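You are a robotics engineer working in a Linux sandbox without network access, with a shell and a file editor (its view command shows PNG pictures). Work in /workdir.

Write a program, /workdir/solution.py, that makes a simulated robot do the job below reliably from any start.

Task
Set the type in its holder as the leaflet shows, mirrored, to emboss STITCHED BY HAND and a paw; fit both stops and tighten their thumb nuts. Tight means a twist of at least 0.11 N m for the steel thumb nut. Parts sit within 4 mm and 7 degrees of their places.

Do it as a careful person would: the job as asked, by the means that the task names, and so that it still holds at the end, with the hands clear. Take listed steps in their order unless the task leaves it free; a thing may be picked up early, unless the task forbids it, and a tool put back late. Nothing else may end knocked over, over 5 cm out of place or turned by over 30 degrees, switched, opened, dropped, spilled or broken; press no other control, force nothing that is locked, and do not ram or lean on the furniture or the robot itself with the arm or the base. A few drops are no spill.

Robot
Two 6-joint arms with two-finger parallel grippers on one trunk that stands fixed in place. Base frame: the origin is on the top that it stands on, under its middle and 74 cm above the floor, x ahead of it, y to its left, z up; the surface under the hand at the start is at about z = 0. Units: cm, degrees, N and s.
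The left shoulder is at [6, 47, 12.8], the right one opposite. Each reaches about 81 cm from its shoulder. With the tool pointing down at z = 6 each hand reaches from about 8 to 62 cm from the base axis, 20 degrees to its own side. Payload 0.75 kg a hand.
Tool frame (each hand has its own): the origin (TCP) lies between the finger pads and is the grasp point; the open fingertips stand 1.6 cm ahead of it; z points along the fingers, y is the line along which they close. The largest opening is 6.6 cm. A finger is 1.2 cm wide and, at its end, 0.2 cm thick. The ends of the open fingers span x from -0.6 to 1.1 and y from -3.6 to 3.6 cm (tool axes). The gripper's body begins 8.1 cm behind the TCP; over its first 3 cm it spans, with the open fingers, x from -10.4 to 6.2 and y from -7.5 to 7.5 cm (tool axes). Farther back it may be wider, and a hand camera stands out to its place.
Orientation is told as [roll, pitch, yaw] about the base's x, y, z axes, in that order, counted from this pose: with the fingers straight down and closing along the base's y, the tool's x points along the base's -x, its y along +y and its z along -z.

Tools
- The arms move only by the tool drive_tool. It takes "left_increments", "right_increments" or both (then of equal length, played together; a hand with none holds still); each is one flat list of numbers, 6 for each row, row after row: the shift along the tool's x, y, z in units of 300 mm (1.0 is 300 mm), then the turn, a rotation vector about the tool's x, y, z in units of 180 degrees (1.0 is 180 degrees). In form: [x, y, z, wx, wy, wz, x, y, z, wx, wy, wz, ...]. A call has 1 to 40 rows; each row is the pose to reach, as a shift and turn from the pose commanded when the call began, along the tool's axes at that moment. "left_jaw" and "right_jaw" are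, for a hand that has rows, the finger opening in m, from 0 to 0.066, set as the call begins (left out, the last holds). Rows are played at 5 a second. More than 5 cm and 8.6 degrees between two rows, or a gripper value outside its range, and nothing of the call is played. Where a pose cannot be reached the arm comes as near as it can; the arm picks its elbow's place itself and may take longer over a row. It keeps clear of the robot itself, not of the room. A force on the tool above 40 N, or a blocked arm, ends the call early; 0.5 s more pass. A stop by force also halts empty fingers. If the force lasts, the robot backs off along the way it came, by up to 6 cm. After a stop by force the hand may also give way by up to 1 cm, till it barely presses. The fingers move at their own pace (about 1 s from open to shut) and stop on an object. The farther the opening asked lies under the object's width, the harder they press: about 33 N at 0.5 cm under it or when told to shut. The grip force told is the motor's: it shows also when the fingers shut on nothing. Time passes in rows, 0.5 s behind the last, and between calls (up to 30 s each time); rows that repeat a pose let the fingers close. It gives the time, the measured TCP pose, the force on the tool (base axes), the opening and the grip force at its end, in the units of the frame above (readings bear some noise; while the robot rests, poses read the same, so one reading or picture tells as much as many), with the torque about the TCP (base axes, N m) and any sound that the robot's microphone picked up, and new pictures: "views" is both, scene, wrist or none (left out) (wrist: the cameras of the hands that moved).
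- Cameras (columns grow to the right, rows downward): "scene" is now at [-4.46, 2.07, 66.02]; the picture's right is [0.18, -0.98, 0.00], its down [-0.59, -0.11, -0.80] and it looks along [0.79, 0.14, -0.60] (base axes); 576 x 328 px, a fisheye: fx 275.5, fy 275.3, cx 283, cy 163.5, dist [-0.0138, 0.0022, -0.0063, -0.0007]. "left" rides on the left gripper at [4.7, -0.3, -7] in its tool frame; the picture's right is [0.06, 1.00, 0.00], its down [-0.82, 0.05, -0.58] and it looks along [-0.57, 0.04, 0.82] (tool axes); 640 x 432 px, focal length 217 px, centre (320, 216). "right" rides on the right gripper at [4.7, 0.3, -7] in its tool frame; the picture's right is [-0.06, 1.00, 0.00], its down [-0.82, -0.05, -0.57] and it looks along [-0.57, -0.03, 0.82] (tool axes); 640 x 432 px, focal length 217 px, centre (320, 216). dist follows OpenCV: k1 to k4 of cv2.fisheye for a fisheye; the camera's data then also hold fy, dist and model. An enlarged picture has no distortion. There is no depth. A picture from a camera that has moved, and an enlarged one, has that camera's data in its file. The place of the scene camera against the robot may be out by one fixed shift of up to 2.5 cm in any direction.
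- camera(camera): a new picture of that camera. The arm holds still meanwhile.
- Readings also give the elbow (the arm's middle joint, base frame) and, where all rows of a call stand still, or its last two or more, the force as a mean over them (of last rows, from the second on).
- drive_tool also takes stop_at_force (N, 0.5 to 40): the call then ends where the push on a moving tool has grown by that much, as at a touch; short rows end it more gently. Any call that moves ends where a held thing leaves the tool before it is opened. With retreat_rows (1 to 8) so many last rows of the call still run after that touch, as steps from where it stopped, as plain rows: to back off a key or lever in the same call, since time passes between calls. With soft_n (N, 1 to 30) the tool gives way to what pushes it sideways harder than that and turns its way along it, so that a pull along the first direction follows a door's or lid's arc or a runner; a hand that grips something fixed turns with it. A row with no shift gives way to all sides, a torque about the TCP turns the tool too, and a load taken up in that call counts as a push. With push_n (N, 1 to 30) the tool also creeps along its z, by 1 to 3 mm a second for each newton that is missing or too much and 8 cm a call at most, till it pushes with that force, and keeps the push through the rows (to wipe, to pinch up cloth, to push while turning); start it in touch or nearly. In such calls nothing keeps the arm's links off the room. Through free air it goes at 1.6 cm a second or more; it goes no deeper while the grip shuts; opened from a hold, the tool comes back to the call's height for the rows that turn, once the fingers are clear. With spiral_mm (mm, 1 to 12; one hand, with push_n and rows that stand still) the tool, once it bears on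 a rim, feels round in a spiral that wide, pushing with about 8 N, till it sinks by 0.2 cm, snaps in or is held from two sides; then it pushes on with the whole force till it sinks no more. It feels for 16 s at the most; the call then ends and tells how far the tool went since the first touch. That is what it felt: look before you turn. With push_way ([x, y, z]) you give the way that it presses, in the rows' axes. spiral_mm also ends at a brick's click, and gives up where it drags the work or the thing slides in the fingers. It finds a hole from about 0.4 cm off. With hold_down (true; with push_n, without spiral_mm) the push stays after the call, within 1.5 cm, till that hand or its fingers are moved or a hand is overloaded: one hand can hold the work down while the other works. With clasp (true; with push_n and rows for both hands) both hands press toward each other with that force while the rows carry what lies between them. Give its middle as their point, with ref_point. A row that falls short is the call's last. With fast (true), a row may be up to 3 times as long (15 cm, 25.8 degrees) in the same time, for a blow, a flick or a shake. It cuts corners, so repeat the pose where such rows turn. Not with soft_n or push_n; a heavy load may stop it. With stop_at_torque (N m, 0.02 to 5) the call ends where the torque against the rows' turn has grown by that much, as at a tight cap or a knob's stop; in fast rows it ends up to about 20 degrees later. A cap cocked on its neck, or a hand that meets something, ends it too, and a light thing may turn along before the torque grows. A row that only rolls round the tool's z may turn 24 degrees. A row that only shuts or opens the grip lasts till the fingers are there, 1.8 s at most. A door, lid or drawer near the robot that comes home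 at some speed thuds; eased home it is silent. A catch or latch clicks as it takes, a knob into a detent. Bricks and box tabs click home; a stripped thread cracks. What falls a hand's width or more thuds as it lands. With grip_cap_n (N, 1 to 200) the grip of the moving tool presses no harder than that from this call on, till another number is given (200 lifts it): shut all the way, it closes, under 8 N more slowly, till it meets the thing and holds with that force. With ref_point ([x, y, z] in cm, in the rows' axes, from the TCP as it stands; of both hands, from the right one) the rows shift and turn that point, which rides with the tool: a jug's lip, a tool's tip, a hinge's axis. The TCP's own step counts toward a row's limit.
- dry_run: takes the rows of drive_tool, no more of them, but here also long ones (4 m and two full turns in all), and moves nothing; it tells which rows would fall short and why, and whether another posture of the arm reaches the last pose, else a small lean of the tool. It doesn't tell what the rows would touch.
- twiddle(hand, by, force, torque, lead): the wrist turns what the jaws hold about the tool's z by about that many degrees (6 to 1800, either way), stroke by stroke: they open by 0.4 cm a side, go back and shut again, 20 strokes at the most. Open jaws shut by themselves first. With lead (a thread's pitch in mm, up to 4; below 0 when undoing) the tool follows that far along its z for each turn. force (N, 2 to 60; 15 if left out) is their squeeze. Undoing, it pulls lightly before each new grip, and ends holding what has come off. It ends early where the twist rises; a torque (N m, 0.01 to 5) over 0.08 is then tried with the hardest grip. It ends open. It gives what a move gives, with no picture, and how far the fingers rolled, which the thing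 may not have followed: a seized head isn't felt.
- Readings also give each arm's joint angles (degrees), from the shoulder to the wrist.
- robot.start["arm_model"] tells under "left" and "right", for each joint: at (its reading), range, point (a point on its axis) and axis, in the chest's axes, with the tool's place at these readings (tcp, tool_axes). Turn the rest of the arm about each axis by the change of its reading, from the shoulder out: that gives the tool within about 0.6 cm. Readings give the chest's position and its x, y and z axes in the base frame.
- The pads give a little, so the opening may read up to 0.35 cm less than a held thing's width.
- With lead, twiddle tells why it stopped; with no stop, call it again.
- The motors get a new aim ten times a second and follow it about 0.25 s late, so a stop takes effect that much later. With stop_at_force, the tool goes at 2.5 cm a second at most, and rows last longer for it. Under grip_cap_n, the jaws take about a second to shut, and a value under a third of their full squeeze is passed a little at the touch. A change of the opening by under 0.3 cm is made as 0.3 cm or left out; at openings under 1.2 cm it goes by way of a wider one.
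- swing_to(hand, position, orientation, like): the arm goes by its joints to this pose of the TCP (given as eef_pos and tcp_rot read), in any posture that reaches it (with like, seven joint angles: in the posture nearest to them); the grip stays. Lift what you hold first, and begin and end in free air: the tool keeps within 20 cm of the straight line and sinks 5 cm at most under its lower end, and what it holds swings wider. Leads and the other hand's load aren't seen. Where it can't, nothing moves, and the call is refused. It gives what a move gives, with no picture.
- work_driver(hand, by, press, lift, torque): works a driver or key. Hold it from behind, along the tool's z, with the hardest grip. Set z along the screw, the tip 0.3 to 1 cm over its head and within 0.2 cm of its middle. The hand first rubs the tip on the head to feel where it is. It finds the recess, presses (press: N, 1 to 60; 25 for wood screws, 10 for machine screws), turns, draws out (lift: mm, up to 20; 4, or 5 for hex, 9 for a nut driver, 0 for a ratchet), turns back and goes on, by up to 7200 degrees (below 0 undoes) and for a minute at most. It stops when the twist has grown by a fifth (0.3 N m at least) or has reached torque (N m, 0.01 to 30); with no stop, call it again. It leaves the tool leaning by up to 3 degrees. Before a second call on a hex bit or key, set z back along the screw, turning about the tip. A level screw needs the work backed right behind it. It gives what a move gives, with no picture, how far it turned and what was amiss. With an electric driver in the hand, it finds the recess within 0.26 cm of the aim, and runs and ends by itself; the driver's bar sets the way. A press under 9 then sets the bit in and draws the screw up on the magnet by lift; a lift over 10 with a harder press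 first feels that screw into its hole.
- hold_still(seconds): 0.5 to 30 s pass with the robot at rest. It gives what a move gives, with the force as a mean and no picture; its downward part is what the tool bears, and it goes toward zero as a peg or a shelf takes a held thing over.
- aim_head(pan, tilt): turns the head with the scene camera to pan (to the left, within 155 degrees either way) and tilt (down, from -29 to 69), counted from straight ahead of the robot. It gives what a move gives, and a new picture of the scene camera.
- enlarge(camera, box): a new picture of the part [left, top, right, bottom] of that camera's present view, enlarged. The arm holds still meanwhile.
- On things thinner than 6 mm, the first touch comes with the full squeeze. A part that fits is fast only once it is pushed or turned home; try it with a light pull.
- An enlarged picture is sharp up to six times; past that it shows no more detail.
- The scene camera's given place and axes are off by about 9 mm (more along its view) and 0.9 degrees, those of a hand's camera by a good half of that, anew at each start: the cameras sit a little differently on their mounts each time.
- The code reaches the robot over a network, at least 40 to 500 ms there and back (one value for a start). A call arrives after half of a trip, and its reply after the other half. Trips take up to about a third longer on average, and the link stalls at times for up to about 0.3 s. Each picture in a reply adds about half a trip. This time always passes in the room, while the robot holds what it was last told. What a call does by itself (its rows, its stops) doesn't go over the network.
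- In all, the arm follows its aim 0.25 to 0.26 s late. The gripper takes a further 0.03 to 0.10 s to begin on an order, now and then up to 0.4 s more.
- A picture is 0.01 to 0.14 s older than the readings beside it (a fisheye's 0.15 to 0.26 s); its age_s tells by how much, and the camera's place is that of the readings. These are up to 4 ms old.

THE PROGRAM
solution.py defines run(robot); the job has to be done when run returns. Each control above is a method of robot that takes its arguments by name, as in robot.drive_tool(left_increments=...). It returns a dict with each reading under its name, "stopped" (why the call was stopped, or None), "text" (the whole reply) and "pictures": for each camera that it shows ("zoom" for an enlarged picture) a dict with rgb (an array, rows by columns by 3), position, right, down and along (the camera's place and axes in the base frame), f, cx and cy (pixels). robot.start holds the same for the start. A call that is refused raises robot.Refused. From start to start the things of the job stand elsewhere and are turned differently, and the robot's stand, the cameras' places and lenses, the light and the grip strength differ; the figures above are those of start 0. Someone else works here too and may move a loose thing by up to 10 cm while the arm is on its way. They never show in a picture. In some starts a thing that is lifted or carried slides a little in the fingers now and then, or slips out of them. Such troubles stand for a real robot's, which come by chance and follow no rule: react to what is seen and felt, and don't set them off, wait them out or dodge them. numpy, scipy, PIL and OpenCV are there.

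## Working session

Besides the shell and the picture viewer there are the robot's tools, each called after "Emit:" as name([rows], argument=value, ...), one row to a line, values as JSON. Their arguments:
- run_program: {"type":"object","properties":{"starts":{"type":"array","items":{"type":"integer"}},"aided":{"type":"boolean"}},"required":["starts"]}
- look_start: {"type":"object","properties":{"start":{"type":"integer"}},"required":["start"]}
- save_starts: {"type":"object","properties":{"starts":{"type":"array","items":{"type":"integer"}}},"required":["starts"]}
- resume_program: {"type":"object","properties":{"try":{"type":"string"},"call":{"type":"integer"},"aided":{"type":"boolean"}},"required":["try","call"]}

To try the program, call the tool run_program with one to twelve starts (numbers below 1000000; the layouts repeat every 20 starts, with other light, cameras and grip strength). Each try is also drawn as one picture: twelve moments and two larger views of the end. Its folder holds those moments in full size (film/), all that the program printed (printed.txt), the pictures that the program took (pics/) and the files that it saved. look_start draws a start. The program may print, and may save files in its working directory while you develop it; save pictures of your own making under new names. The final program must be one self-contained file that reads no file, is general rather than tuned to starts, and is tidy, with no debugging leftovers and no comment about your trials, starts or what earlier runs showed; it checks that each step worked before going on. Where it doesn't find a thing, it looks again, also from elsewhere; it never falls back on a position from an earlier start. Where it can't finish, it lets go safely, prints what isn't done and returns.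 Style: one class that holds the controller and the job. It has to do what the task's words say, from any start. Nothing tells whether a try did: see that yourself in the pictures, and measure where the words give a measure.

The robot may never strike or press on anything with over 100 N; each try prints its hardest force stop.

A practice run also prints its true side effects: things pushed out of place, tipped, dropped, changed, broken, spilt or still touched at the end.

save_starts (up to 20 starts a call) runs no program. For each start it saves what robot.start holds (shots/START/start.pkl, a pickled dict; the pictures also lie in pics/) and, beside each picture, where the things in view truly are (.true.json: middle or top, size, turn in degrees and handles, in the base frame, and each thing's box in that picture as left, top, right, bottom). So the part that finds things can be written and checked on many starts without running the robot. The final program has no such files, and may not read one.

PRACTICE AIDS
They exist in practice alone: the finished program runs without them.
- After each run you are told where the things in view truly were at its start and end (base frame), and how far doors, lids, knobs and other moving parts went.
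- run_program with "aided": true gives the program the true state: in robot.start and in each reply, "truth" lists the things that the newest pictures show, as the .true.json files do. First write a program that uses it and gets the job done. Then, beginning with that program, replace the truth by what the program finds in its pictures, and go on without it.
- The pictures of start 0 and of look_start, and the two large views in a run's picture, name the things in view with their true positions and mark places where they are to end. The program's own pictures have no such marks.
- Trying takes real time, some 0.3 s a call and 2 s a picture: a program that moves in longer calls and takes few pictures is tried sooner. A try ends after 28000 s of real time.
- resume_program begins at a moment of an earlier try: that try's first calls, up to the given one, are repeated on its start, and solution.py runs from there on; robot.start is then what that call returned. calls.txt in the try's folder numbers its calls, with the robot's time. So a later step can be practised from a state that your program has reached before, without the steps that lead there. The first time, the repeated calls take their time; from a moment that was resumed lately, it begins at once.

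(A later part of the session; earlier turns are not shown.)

View /workdir/tmp/a4.png

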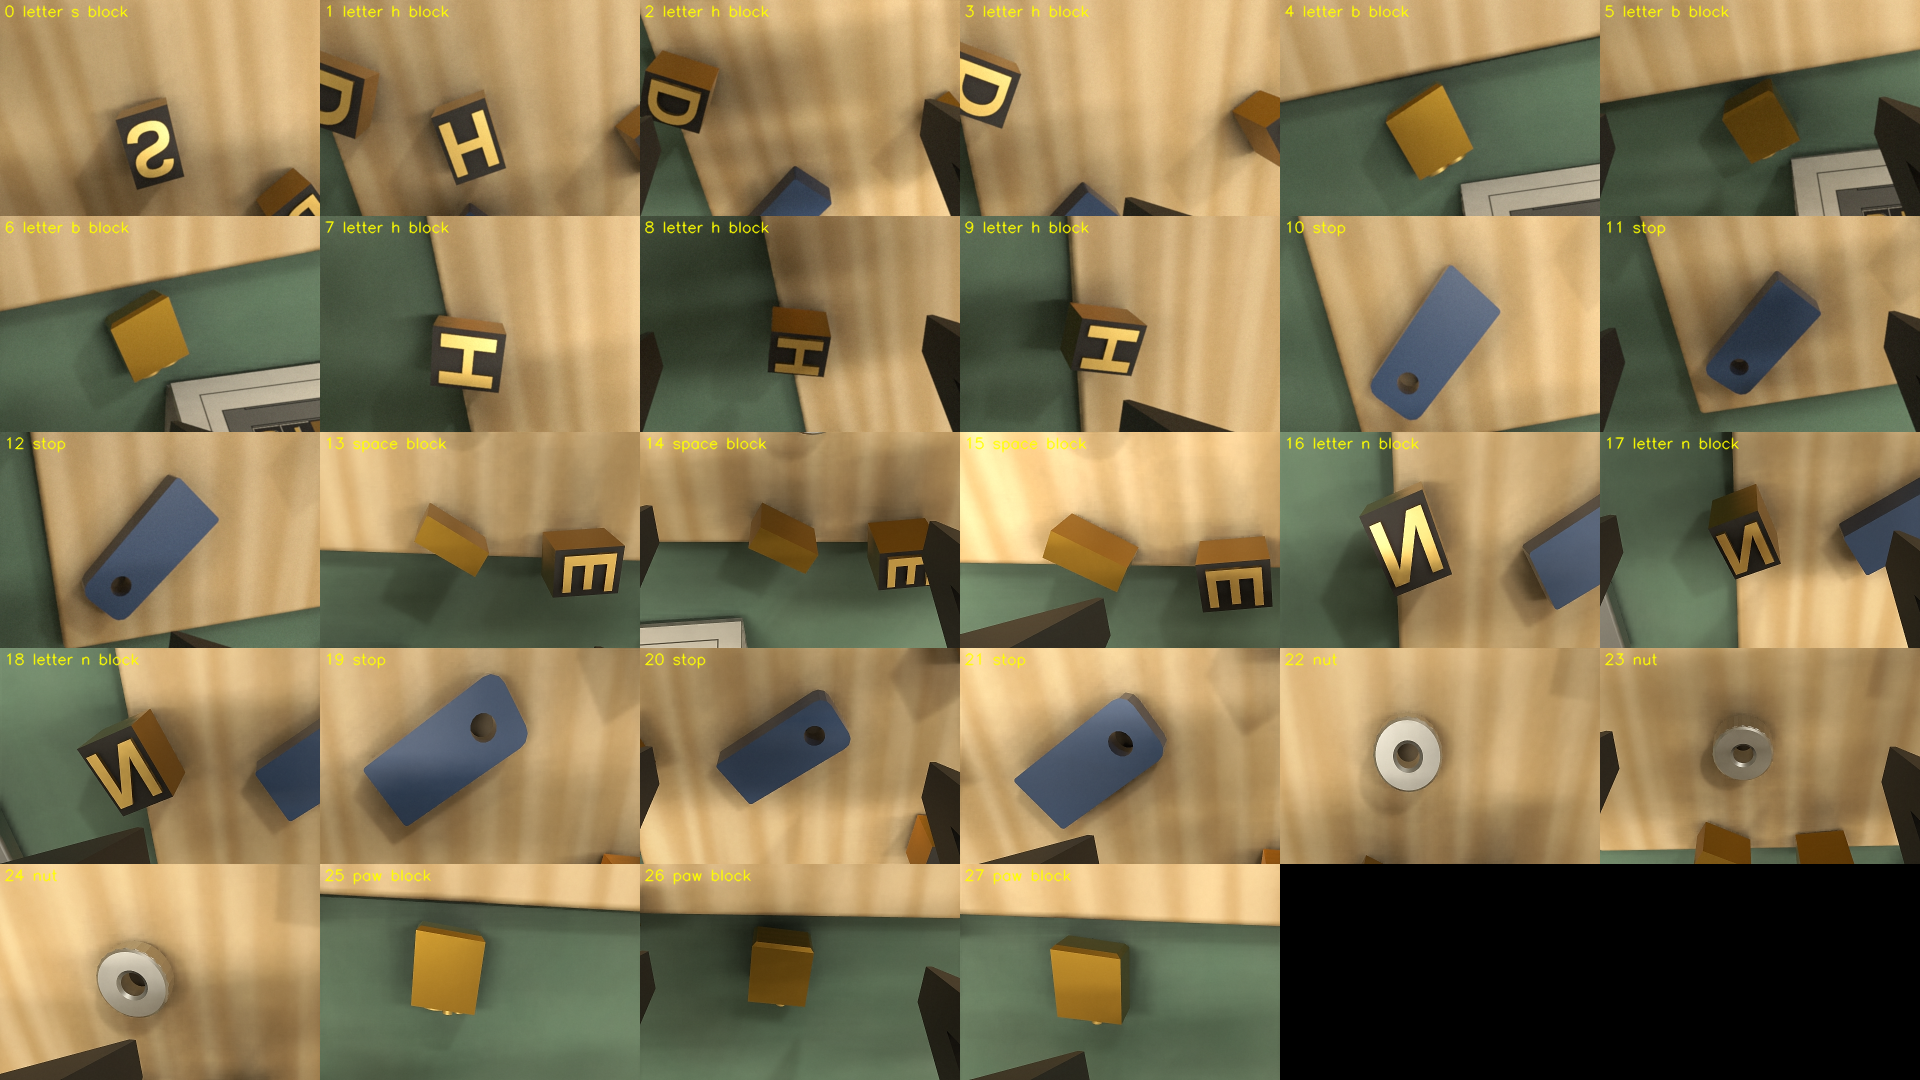

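View /workdir/tmp/a2.png

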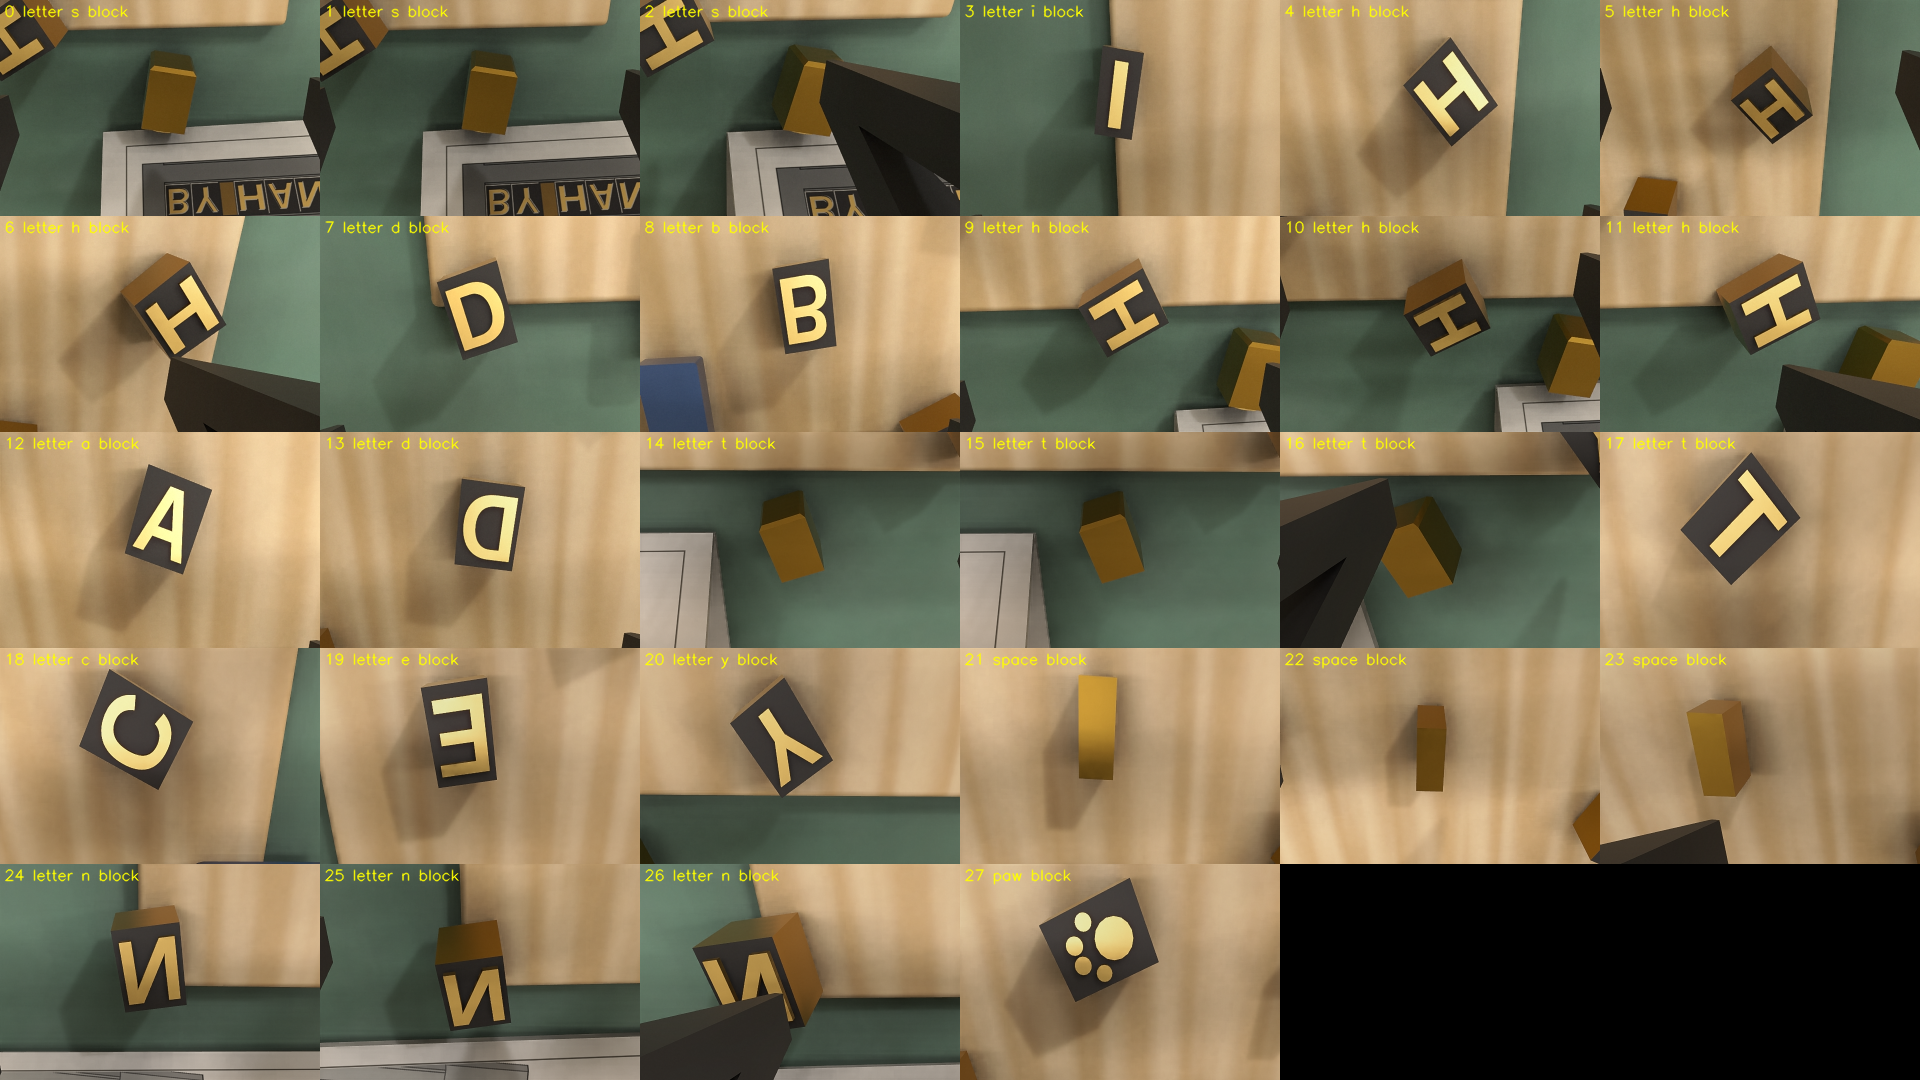

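```bash
cd /workdir; ls; ls dev runs; cat dev/ex.py; cat dev/kin.py
```

```text
dev
pics
runs
shots
solution.py
start0
tmp
dev:
__pycache__
ba_finger.py
ba_holder.py
ex.py
kin.py
pnp6.py
sheet.py
vis.py

runs:
002_start1
003_start4
004_start4
005_start4
006_start4
007_start1
007_start2
007_start4
008_start2
008_start4
import numpy as np, pickle, os, sys, time
from scipy.spatial.transform import Rotation as Rot
R0=np.diag([-1.,1.,-1.])
def rot(rpy): return Rot.from_euler('xyz',rpy,degrees=True).as_matrix()@R0
def rpy(R): return Rot.from_matrix(R@R0).as_euler('xyz',degrees=True)
class Ex:
    def __init__(s,robot):
        s.r=robot; s.last=robot.start; s.cmd={}; s.log=[]
        for h in ('left','right'): s.cmd[h]=s.pose(h)
    def pose(s,h): return np.array(s.last[h+'_eef_pos'],float),rot(s.last[h+'_tcp_rot'])
    def swing(s,h,p,o):
        s.last=s.r.swing_to(hand=h,position=list(map(float,p)),orientation=list(map(float,o))); s.cmd[h]=(np.array(p,float),rot(o)); return s.last
    def go(s,h,p,R=None,step=2.5,astep=8,hold=1,jaw=None,**kw):
        p0,Q0=s.cmd[h]; p=np.array(p,float)
        if R is None: R=Q0
        if np.shape(R)==(3,): R=rot(R)
        d=Q0.T@(p-p0); w=Rot.from_matrix(Q0.T@R).as_rotvec(degrees=True)
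        n=int(max(1,np.ceil(np.linalg.norm(d)/step),np.ceil(np.linalg.norm(w)/astep)))
        rows=[np.r_[d*t/30,w*t/180] for t in [k/n for k in range(1,n+1)]+[1]*hold]
        a={h+'_increments':[float(v) for v in np.ravel(rows)]}
        if jaw is not None: a[h+'_jaw']=jaw/100
        s.last=s.r.drive_tool(**a,**kw); s.cmd[h]=(p,R); return s.last
    def keep(s,tag,r,cam):
        p=dict(r['pictures'][cam]); st={k:v for k,v in s.last.items() if k not in('pictures','text','truth','arm_model')}
        s.log.append(dict(tag=tag,pic=p,state=st,cmd={k:v for k,v in s.cmd.items()},truth=r.get('truth')))
        return p
    def shot(s,tag,h): return s.keep(tag,s.r.camera(camera=h),h)
    def zoom(s,tag,h,box): return s.keep(tag,s.r.enlarge(camera=h,box=[int(b) for b in box]),'zoom')
    def zoom_at(s,tag,h,P,half):
        p,R=s.pose(h); sg=1 if h=='right' else -1
        c=p+R@np.array([4.7,.3*sg,-7]); A=np.array([[-.06*sg,1,0],[-.82,-.05*sg,-.57],[-.57,-.03*sg,.82]])@R.T
        q=A@(np.array(P)-c); u=320+217*q[0]/q[2]; v=216+217*q[1]/q[2]
        u=np.clip(u,half,640-half); v=np.clip(v,min(half,216),432-min(half,216))
        return s.zoom(tag,h,[u-half,max(v-half,0),u+half,min(v+half,432)])
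    def save(s): pickle.dump(s.log,open('log.pkl','wb'))
    def show(s,h,tag=''):
        l=s.last; p,R=s.cmd[h]
        print(tag,'t',l['clock'],'cmd',np.round(p,2),np.round(rpy(R),1),'got',l[h+'_eef_pos'],l[h+'_tcp_rot'],'F',l[h+'_force'],'T',l[h+'_wrist_torque'],'gap',l[h+'_finger_gap'],l[h+'_finger_force'],l['stopped'])
    def note(s,tag):
        st={k:v for k,v in s.last.items() if k not in('pictures','text','truth','arm_model')}
        s.log.append(dict(tag=tag,pic=None,state=st,cmd={k:v for k,v in s.cmd.items()}))
import numpy as np, pickle
from scipy.spatial.transform import Rotation as Rot
R0=np.diag([-1.,1.,-1.])
def rot(rpy): return Rot.from_euler('xyz',rpy,degrees=True).as_matrix()@R0
def rpy(R): return Rot.from_matrix(R@R0).as_euler('xyz',degrees=True)
IDX=[0,1,3,4,5,6]
class Arm:
    def __init__(s,m,chest=(0,0,12.81)):
        s.q0=np.array(m['at'])[IDX]; s.pt=np.array(m['point'])[IDX]+chest; a=np.array(m['axis'])[IDX]; s.ax=a/np.linalg.norm(a,axis=1)[:,None]
        s.tcp=np.array(m['tcp'])+chest; s.R=Rot.from_matrix(np.array(m['tool_axes']).T).as_matrix()
    def fk(s,q,jac=False):
        R=np.eye(3); t=np.zeros(3); A=[];P=[]
        for i in range(6):
            A.append(R@s.ax[i]); P.append(R@s.pt[i]+t)
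            Q=Rot.from_rotvec(s.ax[i]*np.radians(q[i]-s.q0[i])).as_matrix()
            t=R@(s.pt[i]-Q@s.pt[i])+t; R=R@Q
        p=R@s.tcp+t; Rt=R@s.R
        if jac: 
            A=np.array(A);P=np.array(P)
            return p,Rt,np.vstack([np.cross(A,p-P).T,A.T])*np.pi/180
        return p,Rt
    def ik(s,p,R,q):
        q=np.array(q,float)
        for it in range(30):
            a,B,J=s.fk(q,True); e=np.r_[p-a,Rot.from_matrix(R@B.T).as_rotvec()]
            d=np.linalg.solve(J,e); q+=d*min(1,20/max(1e-9,abs(d).max()))
            if abs(d).max()<1e-5: break
        return q
```

```bash
cd /workdir; cat dev/vis.py; cat solution.py; cat dev/sheet.py
```

```text
import numpy as np, cv2
from scipy.spatial import ConvexHull
from scipy.spatial.transform import Rotation as Rot
def T(R=np.eye(3),p=(0,0,0)):
    M=np.eye(4); M[:3,:3]=R; M[:3,3]=p; return M
def inv(M): return T(M[:3,:3].T,-M[:3,:3].T@M[:3,3])
def ap(M,P): return np.asarray(P)@M[:3,:3].T+M[:3,3]
def tw(d): return T(Rot.from_rotvec(d[3:]).as_matrix(),d[:3])
def untw(M): return np.r_[M[:3,3],Rot.from_matrix(M[:3,:3]).as_rotvec()]
def rz(a): return Rot.from_euler('z',a,degrees=True).as_matrix()
def campose(p): return T(Rot.from_matrix(np.c_[p['right'],p['down'],p['along']]).as_matrix(),p['position'])
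def proj(p,P): return P[...,:2]/P[...,2:]*p['f']+[p['cx'],p['cy']]
def solid(V):
    V=np.array(V,float); H=ConvexHull(V); eq=H.equations; E=[];N=[]
    for i,(s,nb) in enumerate(zip(H.simplices,H.neighbors)):
        for k,j in enumerate(nb):
            if j>i and eq[i,:3]@eq[j,:3]<.9999: E.append(np.delete(s,k)); N.append([eq[i],eq[j]])
    return dict(V=V,E=np.array(E),N=np.array(N),F=np.unique(eq.round(6),axis=0))
def box(x,y,z): return [(a,b,c) for a in x for b in y for c in z]
def samples(solids,Tco,pic,step=10,occl=()):
    c=inv(Tco)[:3,3]; out=[]
    for si,S in enumerate(solids):
        fr=(S['N'][...,:3]@c+S['N'][...,3])>0; sharp=(S['N'][:,0,:3]*S['N'][:,1,:3]).sum(1)<.85
        for ei in np.nonzero((fr.sum(1)==1)|(fr.all(1)&sharp))[0]:
            a,b=S['V'][S['E'][ei]]; t=np.linspace(0,1,65); Q=ap(Tco,a+t[:,None]*(b-a))
            if Q[:,2].max()<1.5: continue
            ok=Q[:,2]>1.5; t=t[ok]; u=proj(pic,Q[ok]); L=np.r_[0,np.cumsum(np.linalg.norm(np.diff(u,axis=0),axis=1))]
            if L[-1]<1: continue
            n=max(1,int(L[-1]/step+.5)); tt=np.interp((np.arange(n)+.5)/n*L[-1],L,t)
            out.append(np.c_[a+tt[:,None]*(b-a),np.tile(np.r_[(b-a)/np.linalg.norm(b-a),si,ei,L[-1]/n],(n,1)),tt])
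    o=np.vstack(out); u=proj(pic,ap(Tco,o[:,:3])); H,W=pic['rgb'].shape[:2]
    o=o[(u>2).all(1)&(u<[W-3,H-3]).all(1)]
    P=o[:,:3]; keep=np.ones(len(o),bool)
    for S in list(solids)+list(occl):
        F=S['F']; d0=P@F[:,:3].T+F[:,3]+.004; d1=F[:,:3]@c+F[:,3]+.004
        with np.errstate(all='ignore'): t=d0/(d0-d1)
        lo=np.where((d0>0)&(d1<=0),t,0).max(1); hi=np.where((d0<=0)&(d1>0),t,1).min(1)
        keep&=((d0>0)&(d1>0)).any(1)|(lo>=hi)
    return o[keep]
def feat(rgb,sig):
    return cv2.GaussianBlur(np.log(rgb.astype(np.float32)+25),(0,0),sig)
def profiles(F,u,t,L,R,ds=1.):
    n=np.c_[-t[:,1],t[:,0]]; s=np.arange(-R-1,R+2)*ds; k=np.linspace(-.4,.4,5)
    G=u[:,None,None]+s[None,:,None,None]*n[:,None,None]+(k[None,:]*L[:,None])[:,None,:,None]*t[:,None,None]-.5
    G=G.reshape(len(u),-1,2).astype(np.float32)
    I=cv2.remap(F,G[...,0],G[...,1],cv2.INTER_LINEAR,borderMode=cv2.BORDER_REPLICATE).reshape(len(u),len(s),5,-1).mean(2)
    D=(I[:,2:]-I[:,:-2])/2; m=D.mean(2)
    return np.sqrt(m**2+3*((D-m[...,None])**2).mean(2)),n
def peaks(g,K=5):
    a,b,c=g[:,:-2],g[:,1:-1],g[:,2:]; pk=np.where((b>a)&(b>=c),b,0); i=np.argsort(-pk,1)[:,:K]; tk=lambda x:np.take_along_axis(x,i,1)
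    off=np.clip((tk(a)-tk(c))/(2*(tk(a)-2*tk(b)+tk(c))-1e-9),-.5,.5)
    return i+1+off-(g.shape[1]-1)/2,tk(pk)
def jac(pic,Tco,P,n):
    Q=ap(Tco,P); g=np.c_[n,-(n*Q[:,:2]).sum(1)/Q[:,2]]*(pic['f']/Q[:,2:]); g=g@Tco[:3,:3]
    return np.c_[g,np.cross(P,g)]
def fit(solids,Tco,pic,C,mask=None,stages=((30,4),(10,2),(5,1)),M=40,g0=.02,rng=np.random.default_rng(0),step=10):
    T0=Tco; Ci=np.linalg.inv(C)
    for st,(R,sg) in enumerate(stages):
        o=samples(solids,Tco,pic,step); u=proj(pic,ap(Tco,o[:,:3]))
        if mask is not None: k=mask[u[:,1].astype(int),u[:,0].astype(int)]==0; o=o[k]; u=u[k]
        t=proj(pic,ap(Tco,o[:,:3]+.01*o[:,3:6]))-u; t/=np.linalg.norm(t,axis=1)[:,None]
        g,n=profiles(feat(pic['rgb'],max(1,sg/2)),u,t,np.maximum(o[:,8],3),R); s,a=peaks(g); a=a**2/(a**2+(g0/max(1,sg/2))**2)
        J=jac(pic,Tco,o[:,:3],n); w0=np.minimum(o[:,8]/step,1); d0=untw(inv(T0)@Tco)
        Cs=np.linalg.inv(Ci+J.T@J/len(J)/(R/2.5)**2)
        D=rng.multivariate_normal(np.zeros(6),Cs,M); D[0]=0
        for sig in np.geomspace(max(R/3,sg),sg,8).tolist()+[sg]*2:
            r=s[None]-(D@J.T)[...,None]; w=a*np.exp(-r*r/2/sig**2); tot=w.sum(2); W=w0*tot/(tot+.3); rm=(w*r).sum(2)/(tot+1e-9)
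            A=np.einsum('mn,ni,nj->mij',W,J,J,optimize=True)/sig**2/3+Ci; b=(W*rm)@J/sig**2/3-(D+d0)@Ci
            D=D+np.linalg.solve(A,b[...,None])[...,0]
        sc=(w0*np.log1p(w.max(2)/.3)).sum(1)/3-.5*np.einsum('mi,ij,mj->m',D+d0,Ci,D+d0); k=sc.argmax(); Tco=Tco@tw(D[k])
    j=w[k].argmax(1); ii=np.arange(len(j))
    return Tco,dict(score=(w0*w[k].max(1)).sum()/w0.sum(),o=o,uv=u+s[ii,j][:,None]*n,n=n,w=w[k].max(1),cov=np.linalg.inv(A[k]))
def draw(solids,Tco,pic,z=1,col=(0,0,255),im=None):
    if im is None: im=cv2.resize(pic['rgb'][...,::-1],None,fx=z,fy=z,interpolation=cv2.INTER_CUBIC)
    o=samples(solids,Tco,pic,6/z)
    for u in proj(pic,ap(Tco,o[:,:3])): cv2.circle(im,tuple(((u*z-.5)*16).astype(int).tolist()),8,col,-1,cv2.LINE_AA,4)
    return im
G0=dict(hp=.8,b=.04,hr=1.6,xw=8.14,x0=-4.5,yi=1.16,yo=3.24,c=.11,xs=-7.19,zs=2.7,rs=.3,cs=.09,hw=1.6,cz=.2,L=9.33,W=4.58)
def holder_v(g):
    hp,hr,c=g['hp'],g['hr'],g['c']
    L,W=g['L'],g['W']; b=g['b']; S=[box((-L,L),(-W,W),(0,hp-b))+box((b-L,L-b),(b-W,W-b),(hp,)),box((g['xw'],L),(-W,W),(hp,g['hw']-b))+box((g['xw']+b,L-b),(b-W,W-b),(g['hw'],))]
    for a,b in ((-W,-g['yo']),(-g['yi'],g['yi']),(g['yo'],W)):
        S.append(box((g['x0'],g['xw']),(a,b),(hp,hr-g['cz']))+box((g['x0'],g['xw']),(a+c,b-c),(hr,)))
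    an=np.arange(16)*np.pi/8
    for y in (-2.2,2.2):
        S.append([(g['xs']+r*np.cos(a),y+r*np.sin(a),z) for r,z in ((g['rs'],hp),(g['rs'],g['zs']-g['cs']),(g['rs']-g['cs'],g['zs'])) for a in an])
    return S
def holder(g=G0): return [solid(v) for v in holder_v(g)]
def darkmask(pic,k=9):
    m=(cv2.GaussianBlur(pic['rgb'],(0,0),1.5).max(2)<62).astype(np.uint8); m=cv2.morphologyEx(m,cv2.MORPH_OPEN,np.ones((9,9),np.uint8))
    n,l=cv2.connectedComponents(m); m=np.isin(l,np.unique(l[-2][l[-2]>0])).astype(np.uint8)
    return cv2.dilate(m,np.ones((k,k),np.uint8))
import sys; sys.path.insert(0,'/workdir/dev')
from ex import *
from kin import Arm, IDX
def run(robot):
    e=Ex(robot); M=robot.start['arm_model']
    pickle.dump(M,open('arm.pkl','wb'))
    tr=robot.start['truth']; H=tr[0]['centre']
    things=[(t['name'],t['centre'],t['yaw'],t['tilt']) for t in tr[1:]]
    if abs(H[0]-31.1)<.05: things+=[('paw block',[26.7,19.5,2],-156,0)]
    else: things=[t for t in things if t[0][7] in 'sbhn' or t[0]=='space block']+[('stop',[30.6,18.7,1.3],-59,0),('stop',[42.4,-37.7,1.3],135,0),('nut',[39.6,18.1,1.4],0,0),('paw block',[47,26.4,.8],110,90)]
    for h,o,sg in (('right','left',-1),('left','right',1)):
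        e.swing(o,[25,-35*sg,25],[0,0,0]); e.swing(h,[30,28*sg,14],[0,0,0])
        for n,c,yaw,tilt in things:
            if c[1]*sg<0: continue
            for k,(dx,dy) in enumerate(((3,0),(-1.5,0),(1.5,4*sg)) if (n in('stop','nut','space block') or tilt or n[7] in 'hn') else ((3,0),)):
                e.go(h,[min(c[0]+dx,46 if abs(c[1])<26 else 55),c[1]+dy,8.5],[0,0,0]); p=e.zoom_at((n,c,yaw,tilt,h,k),h,c,56)
        A=Arm(M[h])
        for P in ([15,15,12],[22,30,12],[30,40,12],[45,35,12],[40,15,12],[30,10,12],[20,0,12],[32,-4,12],[30,20,25]):
            P=np.array(P)*[1,sg,1]; e.go(h,P,[0,0,0],step=4)
            q=A.ik(P,R0,np.array(e.last[h+'_joint angles'])[IDX]); d=np.array([1.5,-3,2.5,2,2,2])
            for s in (1,0,-1,0):
                e.go(h,*A.fk(q+s*d),step=1.5,hold=1); e.note((h,'band',s))
        e.go(h,[30,25*sg,20],[0,0,0])
    e.save()
import sys,cv2,numpy as np,glob,os
def sheet(ims,out,cols=3,w=640,labels=None):
    t=[]
    for i,im in enumerate(ims):
        if im.ndim==2: im=cv2.cvtColor(im,cv2.COLOR_GRAY2BGR)
        s=w/max(im.shape[:2]); im=cv2.resize(im,None,fx=s,fy=s,interpolation=cv2.INTER_AREA if s<1 else cv2.INTER_CUBIC)
        if labels: cv2.putText(im,str(labels[i]),(4,16),0,.5,(0,255,255),1,cv2.LINE_AA)
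        t.append(im)
    rows=[]
    for k in range(0,len(t),cols):
        r=t[k:k+cols]; H=max(i.shape[0] for i in r); c=np.zeros((H,w*cols,3),np.uint8)
        for j,i in enumerate(r): c[:i.shape[0],j*w:j*w+i.shape[1]]=i
        rows.append(c)
    cv2.imwrite(out,np.vstack(rows))
if __name__=='__main__':
    run=sorted(glob.glob('/workdir/runs/%s*'%sys.argv[1]))[0]; cols=int(sys.argv[2]); w=int(sys.argv[3]); fs=[]
    for n in sys.argv[4:]:
        if '-' in n:
            a,b=map(int,n.split('-')); 
            for k in range(a,b+1): fs+=sorted(glob.glob(run+'/pics/%03d_*.png'%k))
        else: fs+=sorted(glob.glob(run+'/pics/%03d_*.png'%int(n)))
    sheet([cv2.imread(f) for f in fs],'/workdir/tmp/a.png',cols,w,[os.path.basename(f)[:-4] for f in fs])
```

```bash
cd /workdir; cat dev/ba_holder.py dev/ba_finger.py dev/pnp6.py; cat shots/2/pics/*scene*.true.json | head -c 2500; ls runs/008_start2 shots/2 shots/2/pics
```

```text
import sys,pickle,time; sys.path.insert(0,'dev')
from vis import *; from sheet import sheet
from scipy.optimize import least_squares
np.set_printoptions(precision=2,suppress=True,linewidth=200)
groups=[]
L=pickle.load(open('runs/004_start4/log.pkl','rb'))
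for idx in ((0,1),(2,3),(4,5),(6,7)): groups.append([L[i]['pic'] for i in idx])
L=pickle.load(open('runs/005_start4/log.pkl','rb'))
for t in 'abcd': groups.append([l['pic'] for l in L if l['tag']==t])
L=pickle.load(open('runs/006_start4/log.pkl','rb'))
groups+=[[l['pic']] for l in L if l['tag'].endswith('pose')][::3]
groups+=[[l['pic']] for l in L if l['tag'].endswith('base')]
del L
g=dict(G0);  Th=T(rz(-90),(32.5,-2,0)); H=holder(g)
W=[]
for G in groups:
    p=G[0]; z=p['f']/217
    T1,inf=fit(H,inv(campose(p))@Th,p,np.diag([1.5,1.5,1.,.06,.06,.06])**2,darkmask(p),stages=((int(30*z),3*z),(int(10*z),2*z),(6,1.5),(4,1)),M=200)
    W.append(campose(p)@T1)
keys=list(g)
for it in range(6):
    H=holder(g); obs=[]
    for gi,G in enumerate(groups):
        for p in G:
            Tc=inv(campose(p))@W[gi]; z=p['f']/217; o=samples(H,Tc,p,12); u=proj(p,ap(Tc,o[:,:3]))
            k=darkmask(p)[u[:,1].astype(int),u[:,0].astype(int)]==0; o=o[k];u=u[k]
            t=proj(p,ap(Tc,o[:,:3]+.01*o[:,3:6]))-u; t/=np.linalg.norm(t,axis=1)[:,None]
            sg=max(1.,z*(1,.8,.6,.6,.5,.5)[it]); gg,n=profiles(feat(p['rgb'],1),u,t,np.maximum(o[:,8],3),int(3*sg)+2); s,a=peaks(gg); w=a**2/(a**2+.015**2)*np.exp(-s*s/2/sg**2)
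            du=u[:,None]-u[None]; near=((abs((du*n[:,None]).sum(2))<4.5)&(np.linalg.norm(du,axis=2)<9)&(abs(t@t.T)>.97)&(o[:,None,6:8]!=o[None,:,6:8]).any(2)&(o[:,6]<5)[:,None]&(abs((du*n[:,None]).sum(2))>.7)).any(1); w[near]*=.15
            j=w.argmax(1); k=w.max(1)>.03; uv=u+s[np.arange(len(j)),j][:,None]*n
            E=np.array([H[int(a)]['E'][int(b)] for a,b in o[:,6:8]])+np.r_[0,np.cumsum([len(S['V']) for S in H])][o[:,6].astype(int)][:,None]
            obs.append((gi,p,inv(campose(p)),E[k],o[k,9],uv[k],n[k],(z**.5)*np.sqrt(np.minimum(o[k,8]/12,1)*w.max(1)[k])))
    def res(x):
        V=np.vstack(holder_v(dict(zip(keys,x)))); r=[]; Ws=[W[i]@tw(x[len(keys)+6*i:][:6]) for i in range(len(W))]
        for gi,p,Ci,E,t,uv,n,w in obs:
            P=V[E[:,0]]+t[:,None]*(V[E[:,1]]-V[E[:,0]]); r.append(((proj(p,ap(Ci@Ws[gi],P))-uv)*n).sum(1)*w)
        g_=dict(zip(keys,x)); return np.concatenate(r+[np.full(1,0.)])
    s=least_squares(res,np.r_[[g[k] for k in keys],np.zeros(6*len(W))],loss='soft_l1',f_scale=.7,max_nfev=8)
    g=dict(zip(keys,s.x)); W=[W[i]@tw(s.x[len(keys)+6*i:][:6]) for i in range(len(W))]
    print({k:round(float(v*4.4/(g['yi']+g['yo'])),3) for k,v in g.items()},np.median(abs(s.fun)))
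H=holder(g); ims=[draw(H,inv(campose(p))@W[gi],p) for gi in (4,6,7) for p in groups[gi]]
sheet(ims,'tmp/a.png',3,640)
import sys,pickle,time; sys.path.insert(0,'dev')
from vis import *; from kin import *; from sheet import sheet
from scipy.optimize import least_squares
np.set_printoptions(precision=2,suppress=True,linewidth=200)
cams=[]
for s in (4,1,2):
    L=pickle.load(open(f'runs/007_start{s}/log.pkl','rb'))
    for h in ('right','left'):
        G=[(l['pic'],l['state'][h+'_finger_gap']) for l in L if l['tag'].startswith(h)]
        l=[l for l in L if l['tag'].startswith(h)][0]
        X=inv(T(rot(l['state'][h+'_tcp_rot']),l['state'][h+'_eef_pos']))@campose(l['pic']); cams.append([inv(X),G,X]); print(s,h,l['pic']['f'],untw(X)*[1,1,1,57.3,57.3,57.3],[g[1] for g in G[::2]])
g=dict(xa=-.35,xb=.85,t=.2,sa=.2,sb=.2,so=.45,si=.02,y0=0.,sao=.2,sbo=.2)
def fv(g,gap,H=3.):
    out=[]
    for sg in (-1,1):
        y=gap/2+g['y0']
        V=[(x,y+d,1.6) for x in (g['xa'],g['xb']) for d in (0,g['t'])]+[(x,y+g['si']*H,1.6-H) for x in (g['xa']-g['sa']*H,g['xb']+g['sb']*H)]+[(x,y+g['t']+g['so']*H,1.6-H) for x in (g['xa']-g['sa']*H,g['xb']+g['sb']*H)]
        out.append(np.array(V)*[1,sg,1])
    return out
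del g['sao'],g['sbo']
def sil(S,Tc,p,step):
    o=samples(S,Tc,p,step); c=inv(Tc)[:3,3]
    k=np.array([((S[int(a)]['N'][int(b),:,:3]@c+S[int(a)]['N'][int(b),:,3])>0).sum()==1 for a,b in o[:,6:8]])&(o[:,2]>-1.2); return o[k]
def corr(p,gap,Tc,R):
    S=[solid(v) for v in fv(g,gap)]; o=sil(S,Tc,p,8); u=proj(p,ap(Tc,o[:,:3])); t=proj(p,ap(Tc,o[:,:3]+.01*o[:,3:6]))-u; t/=np.linalg.norm(t,axis=1)[:,None]
    F=cv2.GaussianBlur(np.minimum(p['rgb'].max(2),130).astype(np.float32)/100,(0,0),1)
    gg,n=profiles(F,u,t,np.maximum(o[:,8],3),R); s,a=peaks(gg); w=a**2/(a**2+.08**2)*np.exp(-s*s/2/(R/2)**2); j=w.argmax(1); k=w.max(1)>.1
    E=np.array([S[int(a)]['E'][int(b)] for a,b in o[:,6:8]])+8*o[:,6:7].astype(int)
    return E[k],o[k,9],(u+s[np.arange(len(j)),j][:,None]*n)[k],n[k],np.sqrt(w.max(1)[k])
keys=list(g)
for it,R in enumerate((30,20,14,10,6,4,3,2,2)):
    obs=[(ci,p,gap)+corr(p,gap,c[0],int(R*p['f']/217)+2) for ci,c in enumerate(cams) for p,gap in c[1] if gap>.5 and (it>2 or p['f']<400)]
    def res(x):
        g_=dict(zip(keys,x)); Ts=[c[0]@tw(x[len(keys)+6*i:][:6]) for i,c in enumerate(cams)]; r=[]
        for ci,p,gap,E,t,uv,n,w in obs:
            V=np.vstack(fv(g_,gap)); P=V[E[:,0]]+t[:,None]*(V[E[:,1]]-V[E[:,0]]); r.append(((proj(p,ap(Ts[ci],P))-uv)*n).sum(1)*w)
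        pr=[untw(Tc@c[2])/np.r_[[.4]*3,[.008]*3] for Tc,c in zip(Ts,cams)]
        return np.r_[np.concatenate(r),np.ravel(pr)*.7,(g_['xb']-g_['xa']-1.2)*20,(g_['xb']+g_['xa']-.5)*20]
    s=least_squares(res,np.r_[[g[k] for k in keys],np.zeros(36)],loss='soft_l1',f_scale=1.,max_nfev=15,x_scale='jac')
    g=dict(zip(keys,s.x))
    for i,c in enumerate(cams): c[0]=c[0]@tw(s.x[len(keys)+6*i:][:6])
    print({k:round(float(v),3) for k,v in g.items()},np.median(abs(s.fun)))
for c in cams: print(untw(inv(c[2])@inv(c[0]))*[1,1,1,57.3,57.3,57.3])
ims=[draw([solid(v) for v in fv(g,c[1][k][1])],c[0],c[1][k][0]) for c in (cams[0],cams[3]) for k in (0,3,7)]
sheet(ims,'tmp/a.png',3,640)
import sys,pickle,time; sys.path.insert(0,'dev')
from vis import *; from kin import *
np.set_printoptions(precision=2,suppress=True,linewidth=200)
L=pickle.load(open('runs/006_start4/log.pkl','rb')); M=pickle.load(open('runs/006_start4/arm.pkl','rb')); H=holder(); Th=T(rz(-90),(32.5,-2,0)); out=[]
for l in L:
    p=l['pic']; h=l['tag'].split()[0]
    if p is None: continue
    z=p['f']/217; Wp=Th if ('base' in l['tag'] or 'pose' in l['tag']) else W
    T1,inf=fit(H,inv(campose(p))@Wp,p,np.diag([1.5,1.5,1.,.06,.06,.06])**2,darkmask(p),stages=((int(30*z),3*z),(int(10*z),2*z),(6,1.5),(4,1)) if Wp is Th else ((12,2),(6,1.5),(4,1)),M=200 if Wp is Th else 40)
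    W=campose(p)@T1; st=l['state']; A=Arm(M[h]); pm=np.array(st[h+'_eef_pos']); Rm=rot(st[h+'_tcp_rot']); q=A.ik(pm,Rm,np.array(st[h+'_joint angles'])[IDX])
    out.append(dict(h=h,tag=l['tag'],q=q,qc=A.ik(*l['cmd'][h],q),Tm=T(Rm,pm),Tc=campose(p),Tch=T1,score=inf['score'],cov=inf['cov']))
pickle.dump(out,open('tmp/pnp6.pkl','wb'))
{"time_s": 0.0, "things": [{"name": "type holder", "centre": [31.1, 3.1, 1.4], "size": [18.8, 9.2, 2.7], "yaw": 9.0, "tilt": 0, "foot_top_z": [0.0, 2.7], "box": [210, 80, 268, 152]}, {"name": "letter s block", "centre": [47.0, -20.5, 1.0], "size": [1.5, 2.0, 2.3], "yaw": 77.0, "tilt": 90, "foot_top_z": [0.0, 2.0], "box": [307, 50, 312, 59]}, {"name": "letter t block", "centre": [48.5, 21.8, 1.0], "size": [1.5, 2.0, 2.3], "yaw": 109.0, "tilt": 90, "foot_top_z": [0.0, 2.0], "box": [166, 75, 175, 87]}, {"name": "letter i block", "centre": [33.8, -40.8, 2.0], "size": [1.0, 2.0, 2.3], "yaw": -102.0, "tilt": 0, "foot_top_z": [0.8, 3.1], "box": [386, 71, 392, 81]}, {"name": "letter t block", "centre": [39.2, 25.9, 2.0], "size": [1.5, 2.0, 2.3], "yaw": 42.0, "tilt": 0, "foot_top_z": [0.8, 3.1], "box": [150, 102, 161, 113]}, {"name": "letter c block", "centre": [30.7, 32.0, 2.0], "size": [1.6, 2.0, 2.3], "yaw": -28.0, "tilt": 0, "foot_top_z": [0.8, 3.1], "box": [131, 133, 142, 143]}, {"name": "letter h block", "centre": [31.2, -18.0, 2.0], "size": [1.6, 2.0, 2.3], "yaw": 127.0, "tilt": 0, "foot_top_z": [0.8, 3.1], "box": [311, 89, 322, 101]}, {"name": "letter e block", "centre": [30.6, 15.1, 2.0], "size": [1.4, 2.0, 2.3], "yaw": 98.0, "tilt": 0, "foot_top_z": [0.8, 3.1], "box": [188, 118, 198, 129]}, {"name": "letter d block", "centre": [43.9, -39.9, 2.0], "size": [1.6, 2.0, 2.3], "yaw": -77.0, "tilt": 0, "foot_top_z": [0.8, 3.1], "box": [368, 46, 378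, 58]}, {"name": "letter b block", "centre": [40.2, -29.2, 2.0], "size": [1.4, 2.0, 2.3], "yaw": -85.0, "tilt": 0, "foot_top_z": [0.8, 3.1], "box": [340, 59, 349, 70]}, {"name": "letter y block", "centre": [44.5, 27.0, 2.0], "size": [1.5, 2.0, 2.3], "yaw": -55.0, "tilt": 0, "foot_top_z": [0.8, 3.1], "box": [148, 88, 158, 99]}, {"name": "space block", "centre": [27.2, 25.4, 1.7], "size": [0.8, 2.0, 1.9], "yaw": -93.0, "tilt": 0, "foot_top_z": [0.8, 2.7], "box": [154, 139, 161, 150]}, {"name": "letter h block", "centre": [44.4, -24.8, 2.0], "size": [1.6, 2.0, 2.3], "yaw": 26.0, "tilt": 0, "foot_top_z": [0.8, 3.1], "box": [322, 50, 332, 62]}, {"name": "letter a block", "centre": [30.1, -27.1, 2.0], "size": [1.6, 2.0, 2.3], "yaw": 68.0, "tilt": 0, "foot_top_z": [0.8, 3.1], "box": [347, 87, 354, 99]}, {"name": "letter n block", "centre": [45.0, 11.3, 2.0], "size": [1.6, 2.0, 2.3], "yaw": 98.0, "tilt": 0, "foot_top_z": [0.8, 3.1], "box": [198, 73, 207, 85]}, {"name": "letter d block", "centre": [36.1, -22.9, 2.0], "size": [1runs/008_start2:
arm.pkl
calls.txt
film
film.png
log.pkl
pics
printed.txt
solution.py

shots/2:
pics
start.pkl

shots/2/pics:
000_left.json
000_left.png
000_left.true.json
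000_right.json
000_right.png
000_right.true.json
000_scene.json
000_scene.png
000_scene.true.json
```

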